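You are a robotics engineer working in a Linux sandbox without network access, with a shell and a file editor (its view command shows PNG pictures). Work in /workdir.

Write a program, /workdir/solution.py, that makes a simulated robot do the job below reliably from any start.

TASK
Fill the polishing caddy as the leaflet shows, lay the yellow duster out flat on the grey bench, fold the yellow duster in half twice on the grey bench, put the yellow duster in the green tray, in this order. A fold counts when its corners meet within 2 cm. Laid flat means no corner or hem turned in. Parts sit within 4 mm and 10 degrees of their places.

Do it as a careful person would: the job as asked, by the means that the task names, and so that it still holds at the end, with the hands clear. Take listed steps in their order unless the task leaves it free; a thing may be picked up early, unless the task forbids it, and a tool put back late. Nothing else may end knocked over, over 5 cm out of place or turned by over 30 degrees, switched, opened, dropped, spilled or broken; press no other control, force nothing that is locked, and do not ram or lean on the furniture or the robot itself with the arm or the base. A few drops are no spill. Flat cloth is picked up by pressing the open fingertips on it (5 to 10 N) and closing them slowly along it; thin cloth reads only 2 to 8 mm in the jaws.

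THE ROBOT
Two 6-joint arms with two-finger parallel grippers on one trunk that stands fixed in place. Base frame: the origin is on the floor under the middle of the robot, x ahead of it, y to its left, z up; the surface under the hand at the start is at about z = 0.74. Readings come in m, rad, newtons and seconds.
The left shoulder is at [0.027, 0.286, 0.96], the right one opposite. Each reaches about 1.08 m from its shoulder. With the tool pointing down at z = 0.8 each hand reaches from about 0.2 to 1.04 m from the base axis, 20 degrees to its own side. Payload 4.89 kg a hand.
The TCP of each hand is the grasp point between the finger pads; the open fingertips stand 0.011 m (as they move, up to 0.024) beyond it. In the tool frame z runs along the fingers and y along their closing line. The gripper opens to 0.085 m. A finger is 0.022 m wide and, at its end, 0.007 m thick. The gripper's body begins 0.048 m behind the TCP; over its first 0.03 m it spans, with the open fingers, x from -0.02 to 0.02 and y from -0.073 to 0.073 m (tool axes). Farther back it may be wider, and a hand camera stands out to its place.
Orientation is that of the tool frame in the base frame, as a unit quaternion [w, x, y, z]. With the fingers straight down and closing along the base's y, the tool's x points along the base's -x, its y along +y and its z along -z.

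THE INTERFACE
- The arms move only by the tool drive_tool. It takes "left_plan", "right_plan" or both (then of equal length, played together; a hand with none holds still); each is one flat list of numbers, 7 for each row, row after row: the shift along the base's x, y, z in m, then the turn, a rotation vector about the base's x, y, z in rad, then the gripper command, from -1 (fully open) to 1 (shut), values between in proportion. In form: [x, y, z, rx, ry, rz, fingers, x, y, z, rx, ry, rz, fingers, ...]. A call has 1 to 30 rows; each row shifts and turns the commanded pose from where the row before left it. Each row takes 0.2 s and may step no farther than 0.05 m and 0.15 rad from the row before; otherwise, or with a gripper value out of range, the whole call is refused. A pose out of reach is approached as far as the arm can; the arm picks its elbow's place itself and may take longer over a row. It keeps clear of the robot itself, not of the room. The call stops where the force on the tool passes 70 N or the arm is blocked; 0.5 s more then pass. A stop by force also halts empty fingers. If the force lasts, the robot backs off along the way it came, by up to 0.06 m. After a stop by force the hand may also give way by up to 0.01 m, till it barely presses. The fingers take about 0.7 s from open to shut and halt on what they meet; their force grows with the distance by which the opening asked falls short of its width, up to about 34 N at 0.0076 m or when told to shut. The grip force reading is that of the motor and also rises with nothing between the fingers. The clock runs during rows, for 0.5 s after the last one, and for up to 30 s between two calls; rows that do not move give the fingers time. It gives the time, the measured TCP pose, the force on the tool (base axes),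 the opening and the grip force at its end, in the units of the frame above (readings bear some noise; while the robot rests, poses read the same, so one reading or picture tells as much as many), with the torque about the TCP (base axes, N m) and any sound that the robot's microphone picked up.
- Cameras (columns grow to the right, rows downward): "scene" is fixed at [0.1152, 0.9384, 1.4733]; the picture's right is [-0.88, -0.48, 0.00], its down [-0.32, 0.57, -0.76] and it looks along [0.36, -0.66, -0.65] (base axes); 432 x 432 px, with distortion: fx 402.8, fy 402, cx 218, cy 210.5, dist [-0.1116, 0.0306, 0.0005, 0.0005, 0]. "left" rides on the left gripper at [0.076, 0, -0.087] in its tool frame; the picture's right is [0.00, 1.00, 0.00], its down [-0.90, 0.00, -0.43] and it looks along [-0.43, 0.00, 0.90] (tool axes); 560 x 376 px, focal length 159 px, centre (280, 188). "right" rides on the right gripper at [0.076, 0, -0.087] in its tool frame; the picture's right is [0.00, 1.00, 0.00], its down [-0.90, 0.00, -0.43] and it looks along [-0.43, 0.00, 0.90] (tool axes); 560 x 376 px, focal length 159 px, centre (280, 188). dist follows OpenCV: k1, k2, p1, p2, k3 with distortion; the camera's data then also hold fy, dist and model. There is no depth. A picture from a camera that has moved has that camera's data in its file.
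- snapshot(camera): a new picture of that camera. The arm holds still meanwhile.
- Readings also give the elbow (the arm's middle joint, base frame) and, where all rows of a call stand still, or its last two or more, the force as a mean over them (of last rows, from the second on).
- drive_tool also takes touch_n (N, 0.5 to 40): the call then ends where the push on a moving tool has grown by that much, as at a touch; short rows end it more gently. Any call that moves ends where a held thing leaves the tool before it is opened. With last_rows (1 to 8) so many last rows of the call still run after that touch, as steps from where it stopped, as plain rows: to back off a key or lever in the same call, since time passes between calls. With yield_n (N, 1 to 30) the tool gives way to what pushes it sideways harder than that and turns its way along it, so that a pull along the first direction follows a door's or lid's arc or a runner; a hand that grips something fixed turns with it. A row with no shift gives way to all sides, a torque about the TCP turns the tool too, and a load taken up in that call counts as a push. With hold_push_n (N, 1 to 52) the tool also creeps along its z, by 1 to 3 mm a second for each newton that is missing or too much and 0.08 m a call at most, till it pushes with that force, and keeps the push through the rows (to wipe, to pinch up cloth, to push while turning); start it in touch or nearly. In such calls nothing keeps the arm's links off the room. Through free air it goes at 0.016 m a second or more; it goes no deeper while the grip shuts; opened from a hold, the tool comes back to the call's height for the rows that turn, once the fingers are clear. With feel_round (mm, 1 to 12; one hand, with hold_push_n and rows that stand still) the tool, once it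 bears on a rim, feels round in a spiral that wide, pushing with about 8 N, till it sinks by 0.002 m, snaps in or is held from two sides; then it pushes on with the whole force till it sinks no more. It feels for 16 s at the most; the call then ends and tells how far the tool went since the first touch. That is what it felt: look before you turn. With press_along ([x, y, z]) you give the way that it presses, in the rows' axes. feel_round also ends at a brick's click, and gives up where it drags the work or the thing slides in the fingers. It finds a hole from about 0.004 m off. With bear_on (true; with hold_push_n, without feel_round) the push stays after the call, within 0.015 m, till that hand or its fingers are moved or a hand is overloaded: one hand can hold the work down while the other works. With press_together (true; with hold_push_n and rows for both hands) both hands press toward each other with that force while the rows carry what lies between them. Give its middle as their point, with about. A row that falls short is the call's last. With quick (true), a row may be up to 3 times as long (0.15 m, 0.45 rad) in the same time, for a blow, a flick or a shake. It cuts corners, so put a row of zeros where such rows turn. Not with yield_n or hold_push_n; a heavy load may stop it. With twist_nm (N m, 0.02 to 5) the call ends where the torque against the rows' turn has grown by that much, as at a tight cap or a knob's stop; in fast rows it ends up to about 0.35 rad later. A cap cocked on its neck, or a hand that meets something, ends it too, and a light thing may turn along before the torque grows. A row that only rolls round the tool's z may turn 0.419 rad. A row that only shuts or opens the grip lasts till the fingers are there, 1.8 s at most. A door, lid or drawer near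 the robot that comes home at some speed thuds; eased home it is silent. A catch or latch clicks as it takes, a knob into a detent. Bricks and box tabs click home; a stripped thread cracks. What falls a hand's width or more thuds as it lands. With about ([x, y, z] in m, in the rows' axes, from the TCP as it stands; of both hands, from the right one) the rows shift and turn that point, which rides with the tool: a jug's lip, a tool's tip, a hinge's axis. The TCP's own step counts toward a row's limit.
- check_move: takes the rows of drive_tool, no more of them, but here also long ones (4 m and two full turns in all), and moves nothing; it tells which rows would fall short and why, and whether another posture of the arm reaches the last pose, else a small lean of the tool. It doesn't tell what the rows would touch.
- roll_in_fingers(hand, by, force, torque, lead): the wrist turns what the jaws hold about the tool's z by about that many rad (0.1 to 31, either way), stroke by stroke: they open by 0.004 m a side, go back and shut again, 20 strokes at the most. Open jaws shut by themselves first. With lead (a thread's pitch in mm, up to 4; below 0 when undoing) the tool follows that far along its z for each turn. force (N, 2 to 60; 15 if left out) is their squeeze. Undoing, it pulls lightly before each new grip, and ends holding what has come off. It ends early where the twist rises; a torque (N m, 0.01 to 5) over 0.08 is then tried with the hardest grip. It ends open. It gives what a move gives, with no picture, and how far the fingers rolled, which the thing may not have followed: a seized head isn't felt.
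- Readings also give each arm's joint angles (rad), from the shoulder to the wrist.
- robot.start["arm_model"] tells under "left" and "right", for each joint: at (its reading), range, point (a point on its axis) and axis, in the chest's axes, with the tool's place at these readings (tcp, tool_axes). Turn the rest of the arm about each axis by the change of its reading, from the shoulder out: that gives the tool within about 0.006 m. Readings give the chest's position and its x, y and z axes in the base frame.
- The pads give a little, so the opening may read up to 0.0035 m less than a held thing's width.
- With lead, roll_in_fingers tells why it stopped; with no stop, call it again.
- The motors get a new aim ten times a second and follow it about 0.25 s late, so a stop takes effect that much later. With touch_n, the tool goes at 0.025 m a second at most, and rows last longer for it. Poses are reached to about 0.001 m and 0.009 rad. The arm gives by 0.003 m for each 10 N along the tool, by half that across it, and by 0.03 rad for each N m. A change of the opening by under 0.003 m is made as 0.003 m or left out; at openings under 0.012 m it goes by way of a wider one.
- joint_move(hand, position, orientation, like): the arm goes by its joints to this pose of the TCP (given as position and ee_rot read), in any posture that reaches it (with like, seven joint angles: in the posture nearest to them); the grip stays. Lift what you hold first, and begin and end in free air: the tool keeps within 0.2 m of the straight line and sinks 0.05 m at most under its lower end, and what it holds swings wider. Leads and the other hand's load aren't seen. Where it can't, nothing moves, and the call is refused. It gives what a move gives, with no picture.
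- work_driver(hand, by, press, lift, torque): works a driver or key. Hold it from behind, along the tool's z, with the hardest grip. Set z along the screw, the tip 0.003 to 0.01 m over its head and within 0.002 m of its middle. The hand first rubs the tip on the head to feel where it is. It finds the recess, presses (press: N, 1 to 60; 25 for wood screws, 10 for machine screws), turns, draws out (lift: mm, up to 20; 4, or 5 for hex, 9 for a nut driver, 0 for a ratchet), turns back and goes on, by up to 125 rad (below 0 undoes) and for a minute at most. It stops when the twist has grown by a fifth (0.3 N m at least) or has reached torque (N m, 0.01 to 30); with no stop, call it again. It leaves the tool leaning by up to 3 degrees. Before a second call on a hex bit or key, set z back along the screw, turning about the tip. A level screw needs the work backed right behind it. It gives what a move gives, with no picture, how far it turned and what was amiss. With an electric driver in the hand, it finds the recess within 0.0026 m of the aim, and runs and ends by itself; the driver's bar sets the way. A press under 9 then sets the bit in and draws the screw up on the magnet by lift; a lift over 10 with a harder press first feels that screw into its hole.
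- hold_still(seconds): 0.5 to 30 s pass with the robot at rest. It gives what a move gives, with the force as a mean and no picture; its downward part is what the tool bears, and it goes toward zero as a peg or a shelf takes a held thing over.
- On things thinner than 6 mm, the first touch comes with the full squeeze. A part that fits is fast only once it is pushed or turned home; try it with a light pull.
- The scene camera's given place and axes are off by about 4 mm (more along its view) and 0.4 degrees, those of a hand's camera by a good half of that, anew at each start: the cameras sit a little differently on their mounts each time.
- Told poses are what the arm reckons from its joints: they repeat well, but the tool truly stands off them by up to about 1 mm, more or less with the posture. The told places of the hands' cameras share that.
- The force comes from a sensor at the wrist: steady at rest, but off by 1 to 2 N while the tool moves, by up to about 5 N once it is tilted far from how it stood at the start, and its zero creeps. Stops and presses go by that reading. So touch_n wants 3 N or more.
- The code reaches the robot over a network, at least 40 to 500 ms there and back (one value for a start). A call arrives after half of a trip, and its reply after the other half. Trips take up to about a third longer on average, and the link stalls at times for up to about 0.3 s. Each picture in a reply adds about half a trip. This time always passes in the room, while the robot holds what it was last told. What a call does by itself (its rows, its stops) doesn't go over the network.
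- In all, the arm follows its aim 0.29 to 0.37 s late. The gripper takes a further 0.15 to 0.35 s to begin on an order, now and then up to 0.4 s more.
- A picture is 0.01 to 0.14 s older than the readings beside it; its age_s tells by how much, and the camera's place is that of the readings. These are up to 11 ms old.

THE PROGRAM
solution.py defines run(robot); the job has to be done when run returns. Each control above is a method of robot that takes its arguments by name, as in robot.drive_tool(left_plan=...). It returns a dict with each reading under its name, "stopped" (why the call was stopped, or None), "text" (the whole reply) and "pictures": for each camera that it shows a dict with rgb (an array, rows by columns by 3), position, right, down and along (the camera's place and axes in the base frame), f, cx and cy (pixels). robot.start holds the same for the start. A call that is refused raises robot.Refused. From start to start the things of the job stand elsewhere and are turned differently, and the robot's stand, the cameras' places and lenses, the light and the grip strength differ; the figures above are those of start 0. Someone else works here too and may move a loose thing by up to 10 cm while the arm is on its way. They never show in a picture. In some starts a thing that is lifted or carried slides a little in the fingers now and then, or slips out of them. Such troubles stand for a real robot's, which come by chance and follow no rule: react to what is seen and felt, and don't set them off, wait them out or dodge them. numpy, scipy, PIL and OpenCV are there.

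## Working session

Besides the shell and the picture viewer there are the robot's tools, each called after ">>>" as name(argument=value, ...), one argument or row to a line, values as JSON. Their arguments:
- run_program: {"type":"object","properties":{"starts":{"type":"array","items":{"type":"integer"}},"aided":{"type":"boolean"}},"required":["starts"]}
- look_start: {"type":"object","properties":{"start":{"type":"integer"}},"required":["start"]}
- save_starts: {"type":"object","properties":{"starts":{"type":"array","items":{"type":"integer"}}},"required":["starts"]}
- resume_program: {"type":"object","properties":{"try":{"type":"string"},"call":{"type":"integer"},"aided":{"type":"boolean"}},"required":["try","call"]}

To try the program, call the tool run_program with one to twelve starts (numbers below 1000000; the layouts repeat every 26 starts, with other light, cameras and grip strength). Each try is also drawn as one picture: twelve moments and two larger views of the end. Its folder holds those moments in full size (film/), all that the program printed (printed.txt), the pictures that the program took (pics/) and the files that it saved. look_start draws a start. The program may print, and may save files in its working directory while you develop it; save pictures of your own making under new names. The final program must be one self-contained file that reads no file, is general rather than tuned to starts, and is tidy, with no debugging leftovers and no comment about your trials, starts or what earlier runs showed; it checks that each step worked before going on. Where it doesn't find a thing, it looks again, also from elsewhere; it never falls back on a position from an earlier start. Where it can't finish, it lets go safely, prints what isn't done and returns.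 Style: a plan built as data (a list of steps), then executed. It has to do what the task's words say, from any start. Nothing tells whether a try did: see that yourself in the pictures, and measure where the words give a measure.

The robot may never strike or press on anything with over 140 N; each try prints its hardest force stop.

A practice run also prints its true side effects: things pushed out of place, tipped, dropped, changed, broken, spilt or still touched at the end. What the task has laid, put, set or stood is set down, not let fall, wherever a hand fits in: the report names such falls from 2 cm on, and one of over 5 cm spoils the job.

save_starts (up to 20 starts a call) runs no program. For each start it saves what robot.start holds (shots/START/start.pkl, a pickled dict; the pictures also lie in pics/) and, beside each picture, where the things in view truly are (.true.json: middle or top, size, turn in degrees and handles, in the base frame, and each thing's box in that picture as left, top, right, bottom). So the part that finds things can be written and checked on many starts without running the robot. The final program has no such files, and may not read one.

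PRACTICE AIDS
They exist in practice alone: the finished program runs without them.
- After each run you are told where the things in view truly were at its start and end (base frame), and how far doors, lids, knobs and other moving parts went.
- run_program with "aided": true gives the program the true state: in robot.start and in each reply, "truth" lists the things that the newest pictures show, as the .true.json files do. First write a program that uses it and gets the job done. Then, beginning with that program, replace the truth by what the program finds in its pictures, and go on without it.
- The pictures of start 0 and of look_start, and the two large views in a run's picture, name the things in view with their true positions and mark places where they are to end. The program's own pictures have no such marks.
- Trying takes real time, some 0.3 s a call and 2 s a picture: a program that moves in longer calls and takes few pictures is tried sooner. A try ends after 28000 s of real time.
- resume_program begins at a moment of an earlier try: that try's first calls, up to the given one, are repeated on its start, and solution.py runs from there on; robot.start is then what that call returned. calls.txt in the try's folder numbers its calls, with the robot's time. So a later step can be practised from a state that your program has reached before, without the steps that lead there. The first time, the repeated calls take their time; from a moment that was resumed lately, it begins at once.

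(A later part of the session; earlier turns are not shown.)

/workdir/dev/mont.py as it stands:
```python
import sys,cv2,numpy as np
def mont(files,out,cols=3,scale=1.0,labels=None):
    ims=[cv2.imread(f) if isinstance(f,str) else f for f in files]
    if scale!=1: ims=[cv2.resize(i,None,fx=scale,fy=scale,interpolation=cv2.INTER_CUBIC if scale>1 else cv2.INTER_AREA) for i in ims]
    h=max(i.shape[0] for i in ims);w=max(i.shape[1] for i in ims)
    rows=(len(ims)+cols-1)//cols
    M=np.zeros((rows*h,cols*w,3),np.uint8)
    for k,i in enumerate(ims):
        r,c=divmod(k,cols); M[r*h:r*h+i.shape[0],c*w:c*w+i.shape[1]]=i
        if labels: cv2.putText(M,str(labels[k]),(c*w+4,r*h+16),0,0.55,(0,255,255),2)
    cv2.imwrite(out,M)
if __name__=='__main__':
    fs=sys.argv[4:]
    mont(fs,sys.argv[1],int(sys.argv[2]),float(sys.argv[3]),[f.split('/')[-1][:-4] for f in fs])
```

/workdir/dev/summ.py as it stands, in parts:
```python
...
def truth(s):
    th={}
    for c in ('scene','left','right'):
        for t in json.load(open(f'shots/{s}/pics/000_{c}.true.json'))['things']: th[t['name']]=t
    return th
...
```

```bash
cd /workdir; ls; ls runs | tail -30; cat src/p0_core.py; cat dev/devlog.py
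```

```text
dev
pics
runs
shots
solution.py
src
start0
view
007_start11
007_start24
008_start0
008_start1
008_start11
008_start19
008_start25
008_start7
009_start0
009_start1
009_start11
009_start13
009_start2
009_start24
009_start7
009_start8
010_start1
011_start1
012_start1
013_start1
014_start1
015_start1
016_start1
017_start1
018_start1
019_start1
020_start1
021_start1
022_start1
023_start1
import math

import cv2
import numpy as np
from scipy import ndimage, optimize
from scipy.spatial.transform import Rotation

DOWN = np.array([[-1.0, 0, 0], [0, 1, 0], [0, 0, -1]])
UP = np.array([0.0, 0, 1])
FULL_GAP = 0.085
HANDS = ("left", "right")
BENCH_Z = 0.74
CLEAR_ROWS = 203


def turn(axis, angle):
    return Rotation.from_rotvec(unit(axis) * angle).as_matrix()


def unit(v):
    v = np.asarray(v, float)
    return v / max(np.linalg.norm(v), 1e-12)


def at(xy, z):
    return np.array([xy[0], xy[1], z], float)


def heading(angle):
    return np.array([math.cos(angle), math.sin(angle)])


def wrap(angle, period=2 * math.pi):
    return (angle + period / 2) % period - period / 2


def tool(yaw=0.0, pitch=0.0):
    """Fingers down, turned by yaw; a positive pitch swings the fingertips away from the camera's side."""
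    return turn(UP, yaw) @ turn([0, 1, 0], -pitch) @ DOWN


def tip_reach(gap):
    """How far the fingertips stand beyond the TCP at this opening."""
    sine = min(gap, FULL_GAP) / 2 / 0.0573 - 0.093
    return 0.011 + 0.0573 * (math.sqrt(1 - sine * sine) - 0.761)


class View:
    """One picture with its camera."""

    def __init__(self, data):
        self.rgb = np.asarray(data["rgb"])
        self.place = np.array(data["position"], float)
        self.axes = np.array([data["right"], data["down"], data["along"]], float)
        self.focal = np.array([data["f"], data.get("fy", data["f"])], float)
        self.centre = np.array([data["cx"], data["cy"]], float) - 0.5
        self.dist = np.array(data.get("dist", np.zeros(5)), float)
        self.balance()

    def balance(self):
        """Hue, saturation and value, with the grey bench taken as neutral and as value 1."""
        rgb = self.rgb.astype(np.float32)
        spots = self.project(Grid((0.47, -0.5), (0.85, 0.8), 0.01).points(BENCH_Z)).reshape(-1, 2)
        rows = rgb.shape[0] if self.dist.any() else CLEAR_ROWS
        spots = spots[(spots >= 0).all(1) & (spots[:, 0] < rgb.shape[1] - 1) & (spots[:, 1] < rows - 1)].astype(int)
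        seen = rgb[spots[:, 1], spots[:, 0]] if len(spots) > 40 else rgb[:rows:4, ::4].reshape(-1, 3)
        grey = np.array([140.0, 138, 132])
        for reach in (0.28, 0.15, 0.08):
            ratio = seen / grey
            near = (np.ptp(ratio, axis=1) < reach * ratio.max(1)) & (ratio.max(1) > 0.4) & (seen.max(1) < 245)
            if near.sum() > 10:
                grey = np.median(seen[near], axis=0)
        self.colour = rgb / grey.astype(np.float32)
        self.hue, self.sat, self.val = cv2.split(cv2.cvtColor(self.colour, cv2.COLOR_RGB2HSV))

    def project(self, points):
        q = (np.asarray(points, float) - self.place) @ self.axes.T
        n = q[..., :2] / np.maximum(q[..., 2:], 1e-4)
        if self.dist.any():
            r2 = np.minimum((n ** 2).sum(-1, keepdims=True), 1.0)
            n = n * (1 + self.dist[0] * r2 + self.dist[1] * r2 ** 2)
        return n * self.focal + self.centre

    def rays(self, pixels):
        n = seen = (np.asarray(pixels, float) - self.centre) / self.focal
        if self.dist.any():
            for _ in range(6):
                r2 = (n ** 2).sum(-1, keepdims=True)
                n = seen / (1 + self.dist[0] * r2 + self.dist[1] * r2 ** 2)
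        return np.concatenate([n, np.ones_like(n[..., :1])], -1) @ self.axes

    def on_plane(self, pixels, z):
        d = self.rays(pixels)
        return self.place + d * ((z - self.place[2]) / np.minimum(d[..., 2:], -1e-6))

    def sample(self, image, points, fill=0):
        px = self.project(points).astype(np.float32)
        return cv2.remap(image, px[..., 0], px[..., 1], cv2.INTER_LINEAR, borderValue=fill)


class Grid:
    """A map of a part of the bench: rows run along x, columns along y."""

    def __init__(self, low, high, cell):
        self.low, self.cell = np.array(low, float), cell
        self.shape = tuple(int(round(n)) + 1 for n in (np.array(high) - self.low) / cell)
        self.xy = self.low + np.moveaxis(np.indices(self.shape), 0, -1) * cell

    def points(self, z):
        return np.dstack([self.xy, np.full(self.shape, z)])

    def place(self, row_column):
        return self.low + np.asarray(row_column) * self.cell

    def index(self, xy):
        return (np.asarray(xy)[..., :2] - self.low) / self.cell


class Arms:
    """Moves the hands along paths of poses and keeps the newest readings."""

    def __init__(self, robot):
        self.robot = robot
        self.state = robot.start
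        self.asked = {}
        for h in HANDS:
            self.asked[h] = 0.0 if self.gap(h) < 0.012 else self.gap(h)

    def place(self, hand):
        return np.array(self.state[hand + "_position"], float)

    def axes(self, hand):
        w, x, y, z = self.state[hand + "_ee_rot"]
        return Rotation.from_quat([x, y, z, w]).as_matrix()

    def gap(self, hand):
        return self.state[hand + "_finger_gap"]

    def force(self, hand):
        return np.array(self.state[hand + "_wrist_force"], float)

    def look(self, camera):
        return View(self.robot.snapshot(camera=camera)["pictures"][camera])

    def rows(self, paths, step, spin):
        """Rows that take each hand through its waypoints (place, axes, opening; None keeps it), in step."""
        now = {h: (self.place(h), self.axes(h), self.asked[h]) for h in paths}
        rows = {h: [] for h in paths}
        for waypoints in zip(*paths.values()):
            legs = {}
            for h, waypoint in zip(paths, waypoints):
                goal = [old if new is None else new for old, new in zip(now[h], (*waypoint, None, None))]
                legs[h] = (np.asarray(goal[0]) - now[h][0], Rotation.from_matrix(goal[1] @ now[h][1].T).as_rotvec())
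                now[h] = (np.asarray(goal[0], float), goal[1], goal[2])
            n = max(1, *(math.ceil(max(np.linalg.norm(s) / step, np.linalg.norm(r) / spin)) for s, r in legs.values()))
            for h, (shift, rotation) in legs.items():
                grip = float(np.clip(1 - 2 * now[h][2] / FULL_GAP, -1, 1))
                rows[h] += [[*map(float, shift / n), *map(float, rotation / n), grip]] * n
        return rows

    def follow(self, paths, step=0.048, spin=0.145, **options):
        """Drives the paths; False where the robot stopped on the way."""
        rows = self.rows(paths, step, spin)
        for first in range(0, len(next(iter(rows.values()))), 30):
            part = {h: r[first:first + 30] for h, r in rows.items()}
            self.state = self.robot.drive_tool(**{h + "_plan": sum(r, []) for h, r in part.items()}, **options)
            for h, r in part.items():
                self.asked[h] = (1 - r[-1][6]) * FULL_GAP / 2
            if self.state["stopped"]:
                return False
        return True

    def go(self, hand, *waypoints, **options):
        return self.follow({hand: waypoints}, **options)

# ---------------------------------------------------------------- dev only
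import json as _json, time as _time, pickle as _pickle
class Spy:
    """Logs calls, and keeps pictures with their truth."""
    def __init__(s, robot):
        s.r = robot; s.start = robot.start; s.Refused = robot.Refused; s.n = 0; s.t0 = _time.time(); s.last = s.rd = robot.start; s.k = 0
        s.log = open('log.txt', 'w')
    def __getattr__(s, name):
        f = getattr(s.r, name)
        def call(**kw):
            r = f(**kw); s.n += 1
            if name == 'check_move': return r
            s.last = r
            if 'time' in r: s.rd = r
            o = {k: (len(v) // 7 if k.endswith('_plan') else v) for k, v in kw.items()}
            hs = [h for h in ('left', 'right') if h + '_plan' in kw or kw.get('hand') == h]
            line = f"#{s.n} t={r.get('time','')} real={_time.time()-s.t0:.0f} {name} {o} " + ' '.join(f"{h}:p={r[h+'_position']} F={r[h+'_wrist_force']} gap={r[h+'_finger_gap']} gf={r[h+'_grasp_force']}" for h in hs)
            if r.get('stopped'): line += ' STOP ' + r['stopped'][:110]
            extra = [l for l in r['text'].split('\n') if not l.startswith(('left', 'right', 'chest', 'time', 'taken', 'stopped in'))]
            if extra: line += ' TEXT ' + ' | '.join(extra)[:300]
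            if name == 'snapshot':
                s.k += 1
                _pickle.dump({**s.rd, **r}, open(f'snap{s.k:03d}_{kw["camera"]}.pkl', 'wb'))
                line += f' snap{s.k:03d}'
                d = s.thing('yellow duster')
                if d and s.cloth: line += f" open={d['lies_open']} top={d['top_z']} own={d['own_corners']}"
            s.log.write(line + '\n'); s.log.flush()
            return r
        return call
    cloth = True
    def thing(s, name):
        for t in s.last.get('truth') or []:
            if t['name'] == name: return t
    def note(s, *a):
        s.log.write('   ' + ' '.join(str(np.round(x, 4).tolist()) if isinstance(x, (np.ndarray, float)) else str(x) for x in a) + '\n'); s.log.flush()
```

```bash
cd /workdir; cat dev/cl0.py; cat dev/cl1.py; cat dev/exp7.py; cat dev/exp10.py
```

```text
SIDE=0.295
def yellowness(v):
    c=v.colour
    y=(np.minimum(c[...,0],c[...,1]*1.25)-c[...,2])/np.maximum(c[...,0],0.15)
    return (y*((v.hue>35)&(v.hue<65)&(v.val>0.25))).astype(np.float32)
def outline(v,low,high,z=BENCH_Z+0.003):
    g=Grid(low,high,0.001)
    m=(v.sample(yellowness(v),g.points(z))>0.42).astype(np.uint8)
    m=cv2.morphologyEx(m,cv2.MORPH_CLOSE,np.ones((5,5),np.uint8))
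    cs,_=cv2.findContours(m,cv2.RETR_EXTERNAL,cv2.CHAIN_APPROX_NONE)
    c=max(cs,key=cv2.contourArea)[:,0,::-1]
    p=g.place(c)
    s=ndimage.gaussian_filter1d(p,2,axis=0,mode='wrap')
    d=np.r_[0,np.cumsum(np.linalg.norm(np.diff(np.vstack([s,s[:1]]),axis=0),axis=1))]
    t=np.arange(0,d[-1],0.001)
    return np.stack([np.interp(t,d[:-1],s[:,k]) for k in (0,1)],1)
def straight_run(o,i,sgn):
    best=None
    for n in range(25,200,5):
        p=o[(i+sgn*np.arange(6,n))%len(o)]
        m=p.mean(0); d=np.linalg.svd(p-m)[2][0]; d*=np.sign(d@(p[-1]-p[0]))
        if best and np.abs((p-m)@[-d[1],d[0]]).max()>0.003: break
        best=(n*0.001,m,d)
    return best
def tip_at(o,i):
    (l1,m1,d1),(l2,m2,d2)=straight_run(o,i,1),straight_run(o,i,-1)
    return dict(p=o[i],u=unit(d1+d2),ang=math.degrees(math.acos(np.clip(d1@d2,-1,1))),runs=[(l1,d1),(l2,d2)])
def pinch(a, hands, gap, push=7):
    path=[(None,None,gap)]*2+[(None,None,g) for g in np.linspace(gap,0,11)[1:]]+[(None,None,0.)]*3
    a.follow({h:path for h in hands},hold_push_n=push)
def near_yaw(yaw,pref): return pref+wrap(yaw-pref,math.pi)
def grab(a,h,q,R,gap=0.04):
    a.go(h,(at(q,0.84),R,gap),(at(q,0.772),))
    a.go(h,(at(q,0.755),),touch_n=4)
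    pinch(a,[h],gap)
def hang_length(a,robot):
    v=a.look('right'); top=a.place('left')
    g=Grid((-0.16,0.0),(0.16,0.435),0.002)
    side=unit(np.cross(top-v.place,UP))
    pts=top+g.xy[...,:1]*side-g.xy[...,1:]*UP
    m=v.sample(yellowness(v),pts)>0.42
    lab,n=ndimage.label(m); k=np.argmax(np.bincount(lab[m]))
    L=g.xy[...,1][lab==k].max()
    d=robot.thing('yellow duster'); robot.note('hang',L,'true',d and top[2]-min(p[2] for p in d['own_corners']))
    return L
SIDE=0.318
def own(robot): return np.array(robot.thing('yellow duster')['own_corners'])
def resumed(robot):
    a=Arms.__new__(Arms); a.robot=robot; a.state=robot.hold_still(seconds=0.5); a.asked={h:(0.0 if a.gap(h)<0.012 else a.gap(h)) for h in HANDS}; return a
def pinch2(a, spots, gap=0.034, push=7):
    """spots: hand -> (xy, R)"""
    todo=dict(spots)
    for k in range(3):
        a.follow({h:[(at(q,0.81),R,gap),(at(q,0.770),)] for h,(q,R) in todo.items()})
        a.follow({h:[(at(q,0.745),)] for h,(q,R) in todo.items()},touch_n=4)
        a.follow({h:[(None,),(None,),(None,None,gap*0.5),(None,None,0.),(None,)] for h in todo},hold_push_n=push)
        a.follow({h:[(a.place(h)+[0,0,0.012],),(None,),(None,)] for h in todo})
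        todo={h:(q+0.004*(-R[:2,0])*np.sign(-R[0,0]*a.into[0]-R[1,0]*a.into[1]),R) for h,(q,R) in todo.items() if a.gap(h)<0.001}
        if not todo: return True
        a.robot.note('repinch',list(todo))
    raise RuntimeError('pinch')
def corner_spots(a,cl,cr,fwd,inset=0.025):
    h=unit((cl-cr)[:2]); n=np.array([h[1],-h[0]]); n*=np.sign(n@fwd); a.into=n
    out={}
    for k,c,d in (('left',cl,unit(n-h)),('right',cr,unit(n+h))):
        out[k]=(c[:2]+d*inset,tool(wrap(math.atan2(d[1],d[0]),math.pi)))
    return out
def top(a,robot,front,yc):
    a.follow({'left':[(at([front+0.22,yc],1.0),DOWN,0.085)],'right':[(at([front+0.1,yc-0.36],1.0),DOWN,0.085)]})
    a.look('left'); return own(robot)
def up(a,dz=0.08): a.follow({h:[(a.place(h)+[0,0,dz],)] for h in HANDS})
def pair(o,near=True):
    two=o[np.argsort(o[:,0]*(1 if near else -1))[:2]]; return two[np.argsort(-two[:,1])]
def must(ok):
    if not ok: raise RuntimeError('stopped')
def hem_spots(a,cl,cr,fwd,gap=0.045,side=0.014,edge=0.004):
    h=unit((cl-cr)[:2]); n=np.array([h[1],-h[0]]); n*=np.sign(n@fwd); a.into=n
    y=math.atan2(h[1],h[0])
    return {'left':(cl[:2]-h*side+n*(gap/2+edge),tool(y+math.pi)),'right':(cr[:2]+h*side+n*(gap/2+edge),tool(y))}
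def pinchN(a, spots, gap=0.045, push=7):
    todo=dict(spots)
    for k in range(3):
        must(a.follow({h:[(at(q,0.82),R,gap),(at(q,0.752+tip_reach(gap)),)] for h,(q,R) in todo.items()}))
        a.follow({h:[(at(q,0.745),)] for h,(q,R) in todo.items()},touch_n=4)
        a.follow({h:[(None,),(None,),(None,None,gap*0.5),(None,None,0.),(None,)] for h in todo},hold_push_n=push)
        a.follow({h:[(a.place(h)+[0,0,0.012],),(None,),(None,)] for h in todo})
        todo={h:(q+0.004*a.into,R) for h,(q,R) in todo.items() if a.gap(h)<0.0014}
        if not todo: return True
        a.robot.note('repinch',list(todo))
    raise RuntimeError('pinch')
def holding(a,hands=HANDS): must(all(a.gap(h)>0.0008 for h in hands))
def spread(a,hands,gap,push=4):
    a.follow({h:[(at(a.place(h),0.755),)] for h in hands},touch_n=3)
    a.follow({h:[(None,),(None,None,gap*0.33),(None,None,gap*0.66),(None,None,gap),(None,)] for h in hands},hold_push_n=push)
def tilt_out(d,ang):
    """tool whose camera faces d (2-vector), body leaning toward d"""
    return tool(math.atan2(-d[1],-d[0]),ang)
def iron_open(a,hands,out,gap=0.045,extra=0.0):
    a.follow({h:[(at(a.place(h),0.755),)] for h in hands},touch_n=3)
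    a.follow({h:[(None,),(None,),(None,)] for h in hands},hold_push_n=5)
    p={h:a.place(h) for h in hands}
    a.follow({h:[(p[h]+at(out*(gap/2+extra)*k/3,0),None,gap*k/3) for k in (1,2,3)]+[(None,)] for h in hands},hold_push_n=5)
def press_drag(a,q,goal,R,gap=0.03,push=4):
    must(a.follow({h:[(at(q[h],0.82),R[h],gap),(at(q[h],0.772),)] for h in q}))
    a.follow({h:[(at(q[h],0.755),)] for h in q},touch_n=3)
    a.follow({h:[(None,),(None,),(at(goal[h],a.place(h)[2]),)] for h in q},step=0.015,hold_push_n=push)
    a.follow({h:[(a.place(h)+[0,0,0.06],)] for h in q})
def box(v,front,yc):
    g=Grid((front-0.03,yc-0.25),(front+0.42,yc+0.5),0.001)
    c=v.colour; y=(np.minimum(c[...,0],c[...,1]*1.25)-c[...,2])/np.maximum(c[...,0],0.15)
    y=(y*((v.hue>35)&(v.hue<65)&(v.val>0.25))).astype(np.float32)
    m=(v.sample(y,g.points(0.744))>0.35).astype(np.uint8)
    cs,_=cv2.findContours(m,cv2.RETR_EXTERNAL,cv2.CHAIN_APPROX_NONE)
    return g.place(cv2.boxPoints(cv2.minAreaRect(max(cs,key=cv2.contourArea)))[:,::-1])
def topv(a,robot,front,yc):
    a.follow({'left':[(at([front+0.18,yc],1.0),DOWN,0.085)],'right':[(at([front+0.1,yc-0.36],1.0),DOWN,0.085)]})
    b=box(a.look('left'),front,yc); robot.note('box',b); return b
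def run(robot):
    robot=Spy(robot); a=resumed(robot)
    front=0.45; yc=0.205
    a.look('left'); o=own(robot)
    pinchN(a,hem_spots(a,*pair(o),np.array([1.,0])))
    a.look('left')
    span=0.275; Y={'left':yc+span/2,'right':yc-span/2}; xs=front+0.30
    R={'left':tool(-math.pi/2),'right':tool(math.pi/2)}
    must(a.follow({k:[(at([0.6,Y[k]],0.9),R[k]),(at([0.66,Y[k]],1.07),),(at([xs,Y[k]],1.07),)] for k in HANDS},step=0.04))
    a.follow({'left':[(at([xs,yc+span/2+0.03],1.07),)],'right':[(at([xs,yc-span/2-0.03],1.07),)]},touch_n=2)
    holding(a); a.look('scene')
    yl,yr=a.place('left')[1]-0.003,a.place('right')[1]+0.003
    must(a.follow({h:[(at([xs-0.01,y],1.035),),(at([xs-0.25,y],0.80),),(at([front-0.04,y],0.765),)] for h,y in (('left',yl),('right',yr))},step=0.03))
    holding(a); a.look('left')
    a.follow({h:[(None,None,0.045),(None,)] for h in HANDS})
    up(a,0.08); a.look('left')
    o=top(a,robot,front,yc)
    cl,cr=pair(o,False)
    q={'left':cl[:2]+[-0.016,-0.035],'right':cr[:2]+[-0.016,0.035]}
    must(a.follow({h:[(at(q[h],0.82),DOWN,0.03),(at(q[h],0.770),)] for h in HANDS}))
    a.follow({h:[(at(q[h],0.755),)] for h in HANDS},touch_n=3)
    goal={'left':np.array([front+0.328-0.016,yc+0.159-0.035]),'right':np.array([front+0.328-0.016,yc-0.159+0.035])}
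    a.follow({h:[(None,),(None,),(at(goal[h],a.place(h)[2]),)] for h in HANDS},step=0.015,hold_push_n=4)
    up(a,0.06)
    o=top(a,robot,front,yc)
    pinchN(a,hem_spots(a,*pair(o),np.array([1.,0])))
    xs=front+0.06
    must(a.follow({k:[(at([0.55,Y[k]],0.9),R[k]),(at([0.58,Y[k]],1.06),),(at([xs,Y[k]],1.06),)] for k in HANDS},step=0.04))
    a.follow({'left':[(at([xs,yc+span/2+0.03],1.06),)],'right':[(at([xs,yc-span/2-0.03],1.06),)]},touch_n=2)
    holding(a); a.look('scene')
    yl,yr=a.place('left')[1]-0.003,a.place('right')[1]+0.003; Y={'left':yl,'right':yr}
    must(a.follow({h:[(at([xs+0.01,Y[h]],1.025),),(at([xs+0.17,Y[h]],0.88),),(at([xs+0.19,Y[h]],0.87),)] for h in HANDS},step=0.03))
    a.look('left'); o=own(robot); low=o[np.argsort(o[:,2])[:2]]; low=dict(zip(HANDS,low[np.argsort(-low[:,1])]))
    xe={h:low[h][0]+0.0265 for h in HANDS}
    must(a.follow({h:[(at([xe[h]+0.09,Y[h]],0.862),),(at([xe[h]+0.03,Y[h]],0.82),),(at([xe[h],Y[h]],0.773),)] for h in HANDS},step=0.03))
    a.look('left')
    spread(a,HANDS,0.045)
    up(a,0.05); a.look('left'); a.look('right')
    o=top(a,robot,front,yc)
def run(robot):
    robot=Spy(robot); a=resumed(robot)
    front=0.45; yc=0.205
    b=topv(a,robot,front,yc); b=b[np.argsort(-b[:,1])]
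    l,r=b[:2].mean(0),b[2:].mean(0); h=unit(l-r); a.into=np.zeros(2)
    R=tool(math.atan2(h[1],h[0])-math.pi)
    pinchN(a,{'left':(l-h*0.014,R),'right':(r+h*0.014,R)})
    s=np.linalg.norm(a.place('left')-a.place('right')); Y={'left':yc+s/2-0.002,'right':yc-s/2+0.002}; R=tool(-math.pi/2)
    must(a.follow({k:[(at([a.place(k)[0],Y[k]],0.86),R),(at([front+0.22,Y[k]],0.925),),(at([front+0.29,Y[k]],0.925),),(None,)] for k in HANDS},step=0.03))
    holding(a); a.look('left')
    must(a.follow({k:[(at([front+0.20,Y[k]],0.875),),(at([front+0.10,Y[k]],0.785),),(at([front+0.045,Y[k]],0.772),)] for k in HANDS},step=0.03))
    a.look('left')
    a.follow({h:[(None,None,0.03),(None,)] for h in HANDS}); up(a,0.06)
    b=topv(a,robot,front,yc); b=b[np.argsort(-b[:,0])]
    f,n=b[:2].mean(0),b[2:].mean(0); h=unit(f-n); y=math.atan2(h[1],h[0])
    sp={'left':(f-h*0.018,tool(y,-0.2)),'right':(n+h*0.018,tool(y,0.2))}
    a.follow({k:[(at(q+(h if k=='left' else -h)*0.05,0.9),R,0.05)] for k,(q,R) in sp.items()})
    pinchN(a,sp,0.05)
    s=np.linalg.norm(a.place('left')-a.place('right')); xm=front+0.12; X={'left':xm+s/2-0.001,'right':xm-s/2+0.001}; R={'left':tool(0,-0.2),'right':tool(0,0.2)}
    must(a.follow({k:[(at([X[k],a.place(k)[1]],0.86),R[k]),(at([X[k],yc+0.05],0.925),),(at([X[k],yc+0.12],0.925),),(None,)] for k in HANDS},step=0.03))
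    holding(a); a.look('scene')
    must(a.follow({k:[(at([X[k],yc+0.03],0.875),),(at([X[k],yc-0.07],0.787),),(at([X[k],yc-0.11],0.776),)] for k in HANDS},step=0.03))
    a.look('right')
    a.follow({h:[(None,None,0.035),(None,)] for h in HANDS}); up(a,0.06)
    a.follow({'right':[(at([front+0.0,yc-0.3],0.98),)]})
    b=topv(a,robot,front,yc)
```

```bash
cd /workdir; cat dev/exp12.py; cat dev/exp13.py; cat dev/rect.py; cat dev/lg.sh; cat dev/summ.py
```

```text
def fold2(a,robot,front,yc):
    b=box(a.look('left'),front,yc); b=b[np.argsort(-b[:,0])]
    f,n=b[:2].mean(0),b[2:].mean(0); h=unit(f-n); y=math.atan2(h[1],h[0])
    sp={'left':(f-h*0.016,tool(y,-0.1)),'right':(n+h*0.016,tool(y,0.3))}
    a.follow({k:[(at(q+(h if k=='left' else -h)*0.05,0.9),R,0.075)] for k,(q,R) in sp.items()})
    a.into=np.zeros(2); pinchN(a,sp,0.075)
    s=np.linalg.norm(a.place('left')-a.place('right')); xm=front+0.12; X={'left':xm+s/2-0.001,'right':xm-s/2+0.001}; R={'left':tool(0,-0.1),'right':tool(0,0.3)}
    must(a.follow({k:[(at([X[k],a.place(k)[1]],0.85),R[k]),(at([X[k],yc-0.05],0.91),),(at([X[k],yc-0.14],0.91),),(None,)] for k in HANDS},step=0.03))
    holding(a); a.look('scene')
    must(a.follow({k:[(at([X[k],yc-0.05],0.86),),(at([X[k],yc+0.04],0.787),),(at([X[k],yc+0.08],0.778),)] for k in HANDS},step=0.03))
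    a.look('right')
    a.follow({h:[(None,None,0.04),(None,),(a.place(h)+[0,0.03,0.015],),(a.place(h)+[0,0.04,0.07],)] for h in HANDS})
    a.follow({'right':[(at([front+0.0,yc-0.3],0.98),)]})
    return topv(a,robot,front,yc)
def tray_frame(robot):
    t=robot.thing('green tray'); return np.array(t['centre'][:2]), wrap(math.radians(t['yaw']),math.pi/2)
def carry1(a,robot,b,front,yc):
    c,ty=tray_frame(robot); h='left'
    b=b[np.argsort(-b[:,1])]; m=b[:2].mean(0); d=unit(m-b[2:].mean(0)); y=math.atan2(d[1],d[0])-math.pi/2
    gap=0.075
    pinchN(a,{h:(m-d*(gap/2+0.008),tool(y))},gap)
    D=heading(ty+math.pi/2); p=a.place(h)
    must(a.go(h,(p+at(d*0.0,0.05),),(p+at(d*0.02,0.11),),(at(c-D*0.13,0.89),tool(ty)),(None,),step=0.03))
    a.look('scene')
    must(a.go(h,(at(c-D*0.10,0.86),),(at(c-D*0.02,0.80),),(at(c+D*0.02,0.782),),step=0.02))
    a.look('scene')
    a.go(h,(at(c+D*0.02,0.755),),touch_n=3)
    a.go(h,(None,),(None,),(at(c+D*0.03,a.place(h)[2]),),(at(c+D*0.04,a.place(h)[2]),None,0.025),(at(c+D*0.05,a.place(h)[2]),None,0.05),(None,None,0.07),(None,),hold_push_n=5)
    a.go(h,(a.place(h)+[0,0,0.06],),(at(c+[0.03,0],0.95),DOWN,0.085))
    a.look(h)
def run(robot):
    robot=Spy(robot); a=resumed(robot)
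    front=0.45; yc=0.205
    b=fold2(a,robot,front,yc)
    a.look('left')
    carry1(a,robot,b,front,yc)
import os
def pinchV(a,spots,gap,push,rows):
    must(a.follow({h:[(at(q,0.82),R,gap),(at(q,0.752+tip_reach(gap)),)] for h,(q,R) in spots.items()}))
    a.follow({h:[(at(q,0.745),)] for h,(q,R) in spots.items()},touch_n=4)
    a.follow({h:[(None,),(None,),(None,)] for h in spots},hold_push_n=push)
    tq=[a.state[h+'_torque'] for h in spots]
    a.follow({h:[(None,)]+[(None,None,gap*(1-(k+1)/rows)) for k in range(rows)]+[(None,)] for h in spots},hold_push_n=push)
    return tq
def run(robot):
    robot=Spy(robot); a=resumed(robot); k=int(os.path.basename(os.getcwd())[:3])%4
    b=box(a.look('left'),0.45,0.205); b=b[np.argsort(-b[:,0])]; o0=own(robot)
    f,n=b[:2].mean(0),b[2:].mean(0); h=unit(f-n); y=math.atan2(h[1],h[0])
    gap,push,rows,together=[(0.075,7,2,True),(0.075,7,2,False),(0.075,12,10,True),(0.062,10,8,False)][k]
    sp={'left':(f-h*0.02,tool(y,0)),'right':(n+h*0.016,tool(y,0.3))}
    a.follow({k:[(at(q+(h if k=='left' else -h)*0.05,0.9),R,gap)] for k,(q,R) in sp.items()})
    def rep(tag):
        a.look('left'); d=own(robot)-o0
        print(tag,'dy',(d[:,1]*1000).round().tolist(),'dx',(d[:,0]*1000).round().tolist(),[a.gap(k) for k in HANDS])
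    print(gap,push,rows,together)
    if together: print(pinchV(a,sp,gap,push,rows)); rep('both')
    else:
        print(pinchV(a,{'left':sp['left']},gap,push,rows)); rep('far')
        print(pinchV(a,{'right':sp['right']},gap,push,rows)); rep('near')
    a.follow({k:[(a.place(k)+[0,0,0.135],),(None,),(None,)] for k in HANDS},step=0.03); a.look('scene')
    print('hang',((a.place('left')[2]-0.024-own(robot)[:,2])*1000).round().tolist(),(own(robot)[:,0]*1000).round().tolist(),[a.gap(k) for k in HANDS])
import sys,pickle,glob,numpy as np,cv2
sys.path.insert(0,'/workdir/dev'); sys.path.insert(0,'/workdir/src')
from p0_core import *
from mont import mont
def load(f):
    d=pickle.load(open(f,'rb')); cam=f.split('_')[-1][:-4]; return d,View(d['pictures'][cam])
def duster(d):
    for t in d.get('truth') or []:
        if t['name']=='yellow duster': return t
def rect(f,low,high,cell=0.001,z=0.742,marks=True):
    d,v=load(f); g=Grid(low,high,cell)
    px=v.project(g.points(z)).astype(np.float32)
    im=cv2.remap(v.rgb,px[...,0],px[...,1],cv2.INTER_CUBIC)[...,::-1].copy()
    t=duster(d)
    if t and marks:
        for k,c in enumerate(t['own_corners']):
            p=g.index(v.on_plane(v.project(np.array(c)),z)); cv2.circle(im,(int(round(p[1])),int(round(p[0]))),4,[(0,0,255),(0,160,0),(255,0,0),(255,0,255)][k],1)
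    return im
if __name__=='__main__':
    run=sys.argv[1]; low=eval(sys.argv[2]); high=eval(sys.argv[3]); cell=float(sys.argv[4]); cols=int(sys.argv[5])
    fs=[glob.glob(f'{run}/snap{int(k):03d}_*.pkl')[0] for k in sys.argv[6:]]
    mont([rect(f,low,high,cell) for f in fs],'/workdir/view/a.png',cols,1,sys.argv[6:])
#!/bin/bash
sed -e "s/drive_tool //; s/'//g; s/_plan: /:/g; s/ real=[0-9]*//; s/STOP stopped in row/STOP/; s/the force on the tool changed.*/touch/; s/snapshot {camera: /look {/; s/, /,/g" $1/log.txt | sed -n "${2:-1},${3:-9999}p" | cut -c1-${4:-210}
import json,pickle,glob
import numpy as np
def truth(s):
    th={}
    for c in ('scene','left','right'):
        for t in json.load(open(f'shots/{s}/pics/000_{c}.true.json'))['things']: th[t['name']]=t
    return th
if __name__=='__main__':
  for s in range(32):
    th=truth(s)
    b=th['caddy board']['centre'];tr=th['duster tray'];lf=th.get('caddy leaflet')
    odd=[(n.split()[0],round(t['centre'][0]-b[0],3),round(t['centre'][1]-b[1],3),t['centre'][2],t['yaw'],t['tilt']) for n,t in th.items() if t.get('tilt',0)>0]
    print(s,'board',b[:2],th['caddy board']['yaw'],'tray',tr['top'][:2],tr['yaw'],'gap %.2f'%(tr['top'][1]-b[1]-.165-.115),'leaf',lf and (lf['centre'][:2],lf['yaw']),'dust',th['yellow duster']['centre'][:2],odd, len(th))
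```

View /workdir/start0/pics/000_scene.png

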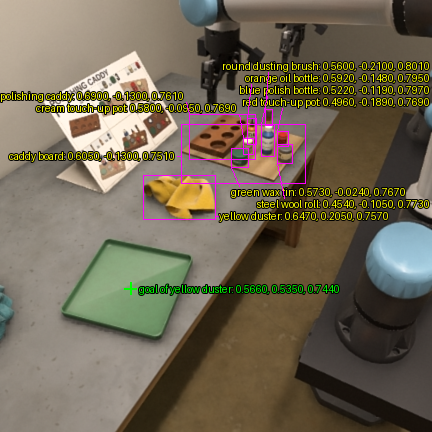

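```bash
cd /workdir; python dev/summ.py | cut -c1-260; python - <<'E'
import sys; sys.path.insert(0,'dev')
from summ import truth
for n,t in truth(2).items(): print(t)
E
```

```text
0 board [0.605, -0.13] -90.0 tray [0.566, 0.535] -76.0 gap 0.39 leaf None dust [0.647, 0.205] [] 12
1 board [0.655, -0.13] -90.0 tray [0.616, 0.511] -101.0 gap 0.36 leaf ([0.89, 0.311], -93.0) dust [0.641, 0.199] [] 14
2 board [0.605, -0.03] -90.0 tray [0.584, 0.593] -104.0 gap 0.34 leaf None dust [0.631, 0.275] [('green', -0.049, 0.153, 0.764, 70.0, 16), ('cream', -0.15, -0.185, 0.756, 175.0, 90)] 12
3 board [0.605, -0.13] -90.0 tray [0.611, 0.525] -77.0 gap 0.38 leaf ([0.945, 0.168], -94.0) dust [0.573, 0.225] [('steel', -0.029, 0.191, 0.761, 3.0, 90)] 13
4 board [0.655, -0.13] -90.0 tray [0.658, 0.437] -92.0 gap 0.29 leaf ([1.022, 0.157], -89.0) dust [0.686, 0.21] [('blue', -0.063, 0.214, 0.759, 177.0, 90)] 14
5 board [0.605, -0.13] -90.0 tray [0.622, 0.469] -66.0 gap 0.32 leaf ([0.955, 0.099], -74.0) dust [0.655, 0.232] [('cream', -0.199, -0.125, 0.756, 90.0, 90)] 14
6 board [0.605, -0.13] -90.0 tray [0.617, 0.517] -125.0 gap 0.37 leaf ([0.912, 0.23], -94.0) dust [0.561, 0.222] [('blue', -0.03, 0.206, 0.759, -180.0, 90), ('orange', -0.094, -0.186, 0.754, -180.0, 90)] 13
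7 board [0.605, -0.13] -90.0 tray [0.664, 0.532] -73.0 gap 0.38 leaf ([0.922, 0.084], -88.0) dust [0.657, 0.194] [] 13
8 board [0.655, -0.08] -90.0 tray [0.633, 0.598] -95.0 gap 0.40 leaf ([0.932, 0.305], -106.0) dust [0.686, 0.301] [('blue', -0.116, -0.208, 0.759, 178.0, 90)] 13
9 board [0.605, -0.08] -90.0 tray [0.56, 0.468] -83.0 gap 0.27 leaf ([0.859, 0.32], -87.0) dust [0.622, 0.275] [('cream', -0.121, -0.18, 0.756, -180.0, 90)] 14
10 board [0.655, -0.03] -90.0 tray [0.64, 0.504] -85.0 gap 0.25 leaf ([0.937, 0.364], -105.0) dust [0.667, 0.32] [('green', -0.173, 0.119, 0.765, 102.0, 20)] 14
11 board [0.655, -0.23] -90.0 tray [0.655, 0.464] -92.0 gap 0.41 leaf None dust [0.645, 0.101] [('cream', -0.155, -0.174, 0.756, -1.0, 90)] 12
12 board [0.655, -0.08] -90.0 tray [0.611, 0.548] -89.0 gap 0.35 leaf ([1.012, 0.265], -90.0) dust [0.584, 0.294] [('green', -0.176, -0.139, 0.764, -45.0, 18), ('blue', -0.074, 0.206, 0.759, 1.0, 90)] 14
13 board [0.655, -0.23] -90.0 tray [0.719, 0.456] -84.0 gap 0.41 leaf None dust [0.657, 0.1] [('green', -0.134, 0.15, 0.765, 23.0, 18), ('orange', 0.003, -0.198, 0.754, -3.0, 90)] 12
14 board [0.605, -0.13] -90.0 tray [0.571, 0.42] -95.0 gap 0.27 leaf ([0.925, 0.226], -79.0) dust [0.603, 0.186] [] 14
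15 board [0.655, -0.23] -90.0 tray [0.685, 0.35] -97.0 gap 0.30 leaf ([0.977, 0.005], -94.0) dust [0.68, 0.082] [('green', -0.167, 0.153, 0.764, -128.0, 16)] 14
16 board [0.605, -0.03] -90.0 tray [0.607, 0.524] -92.0 gap 0.27 leaf ([0.896, 0.389], -103.0) dust [0.648, 0.302] [] 14
17 board [0.605, -0.13] -90.0 tray [0.536, 0.459] -95.0 gap 0.31 leaf ([0.855, 0.271], -96.0) dust [0.619, 0.231] [('steel', -0.047, -0.156, 0.769, -97.0, 19), ('red', 0.021, -0.184, 0.756, 176.0, 90)] 14
18 board [0.605, -0.13] -90.0 tray [0.572, 0.428] -87.0 gap 0.28 leaf ([0.939, 0.12], -79.0) dust [0.574, 0.238] [] 14
19 board [0.655, -0.13] -90.0 tray [0.639, 0.481] -75.0 gap 0.33 leaf None dust [0.678, 0.207] [('steel', -0.181, 0.022, 0.769, 64.0, 19)] 12
20 board [0.655, -0.03] -90.0 tray [0.633, 0.603] -75.0 gap 0.35 leaf ([0.957, 0.347], -98.0) dust [0.698, 0.341] [('green', -0.179, 0.117, 0.764, -35.0, 15), ('cream', -0.054, -0.176, 0.756, 2.0, 90)] 14
21 board [0.605, -0.13] -90.0 tray [0.575, 0.468] -124.0 gap 0.32 leaf None dust [0.652, 0.229] [('cream', -0.135, -0.185, 0.756, -178.0, 90)] 13
22 board [0.655, -0.18] -90.0 tray [0.677, 0.408] -67.0 gap 0.31 leaf None dust [0.675, 0.198] [('green', -0.173, 0.105, 0.765, 29.0, 20), ('red', -0.133, -0.176, 0.756, -178.0, 90), ('blue', -0.028, 0.207, 0.759, 179.0, 90)] 12
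23 board [0.605, -0.13] -90.0 tray [0.607, 0.466] -129.0 gap 0.32 leaf ([0.914, 0.177], -94.0) dust [0.636, 0.228] [('green', -0.154, 0.153, 0.764, 31.0, 16), ('orange', -0.029, 0.187, 0.754, 178.0, 90)] 14
24 board [0.605, -0.13] -90.0 tray [0.551, 0.547] -90.0 gap 0.40 leaf ([0.854, 0.294], -87.0) dust [0.536, 0.174] [('cream', -0.11, -0.178, 0.756, -3.0, 90)] 13
25 board [0.605, -0.23] -90.0 tray [0.63, 0.316] -59.0 gap 0.27 leaf None dust [0.554, 0.088] [] 13
26 board [0.605, -0.13] -90.0 tray [0.566, 0.535] -76.0 gap 0.39 leaf None dust [0.647, 0.205] [] 13
27 board [0.655, -0.13] -90.0 tray [0.616, 0.511] -101.0 gap 0.36 leaf None dust [0.641, 0.199] [] 11
28 board [0.605, -0.03] -90.0 tray [0.583, 0.593] -104.0 gap 0.34 leaf None dust [0.63, 0.276] [('green', -0.049, 0.153, 0.764, 70.0, 16), ('cream', -0.15, -0.185, 0.756, 175.0, 90)] 13
29 board [0.605, -0.13] -90.0 tray [0.61, 0.525] -77.0 gap 0.38 leaf ([0.945, 0.168], -94.0) dust [0.573, 0.225] [('steel', -0.029, 0.191, 0.761, 3.0, 90)] 13
30 board [0.655, -0.13] -90.0 tray [0.658, 0.437] -92.0 gap 0.29 leaf None dust [0.686, 0.21] [('blue', -0.063, 0.214, 0.759, 177.0, 90)] 12
31 board [0.605, -0.13] -90.0 tray [0.623, 0.469] -66.0 gap 0.32 leaf None dust [0.655, 0.231] [('cream', -0.199, -0.125, 0.756, 90.0, 90)] 12
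{'name': 'green wax tin', 'centre': [0.556, 0.123, 0.764], 'size': [0.052, 0.052, 0.036], 'yaw': 70.0, 'tilt': 16, 'foot_top_z': [0.738, 0.791], 'box': [445, 126, 487, 153]}
{'name': 'steel wool roll', 'centre': [0.441, 0.028, 0.773], 'size': [0.042, 0.042, 0.048], 'yaw': 34.0, 'tilt': 0, 'foot_top_z': [0.749, 0.797], 'box': [425, 53, 476, 88]}
{'name': 'red touch-up pot', 'centre': [0.591, 0.05, 0.769], 'size': [0.032, 0.032, 0.041], 'yaw': -8.0, 'tilt': 0, 'foot_top_z': [0.749, 0.79], 'box': [412, 148, 442, 166]}
{'name': 'cream touch-up pot', 'centre': [0.455, -0.215, 0.756], 'size': [0.032, 0.032, 0.041], 'yaw': 175.0, 'tilt': 90, 'foot_top_z': [0.737, 0.774], 'box': [296, 73, 321, 95]}
{'name': 'blue polish bottle', 'centre': [0.55, -0.034, 0.797], 'size': [0.038, 0.038, 0.097], 'yaw': 145.0, 'tilt': 0, 'foot_top_z': [0.749, 0.846], 'box': [378, 126, 430, 151]}
{'name': 'orange oil bottle', 'centre': [0.487, 0.096, 0.795], 'size': [0.028, 0.028, 0.092], 'yaw': -93.0, 'tilt': 0, 'foot_top_z': [0.749, 0.841], 'box': [454, 91, 525, 111]}
{'name': 'round dusting brush', 'centre': [0.56, -0.11, 0.801], 'size': [0.021, 0.021, 0.104], 'yaw': -90.0, 'tilt': 0, 'foot_top_z': [0.749, 0.853], 'box': [349, 137, 383, 157]}
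{'name': 'yellow duster', 'centre': [0.631, 0.275, 0.762], 'corners': [[0.565, 0.213, 0.756], [0.714, 0.21, 0.746], [0.703, 0.327, 0.758], [0.587, 0.368, 0.744]], 'top_z': 0.798, 'own_corners': [[0.69, 0.296, 0.741], [0.714, 0.21, 0.746], [0.639, 0.305, 0.793], [0.623, 0.344, 0.741]], 'lies_open': 0.2, 'box': [462, 139, 560, 204]}
{'name': 'grey bench', 'top': [0.795, 0.3, 0.74], 'size': [1.49, 0.79], 'yaw': -90.0}
{'name': 'duster tray', 'top': [0.584, 0.593, 0.744], 'size': [0.224, 0.224], 'yaw': -104.0}
{'name': 'caddy board', 'centre': [0.605, -0.03, 0.751], 'size': [0.28, 0.33, 0.023], 'yaw': -90.0, 'tilt': 0, 'foot_top_z': [0.74, 0.763], 'box': [315, 75, 480, 218]}
{'name': 'polishing caddy', 'centre': [0.69, -0.03, 0.761], 'size': [0.232, 0.128, 0.024], 'yaw': -90.0, 'tilt': 0, 'foot_top_z': [0.749, 0.773], 'box': [325, 169, 437, 219]}
```

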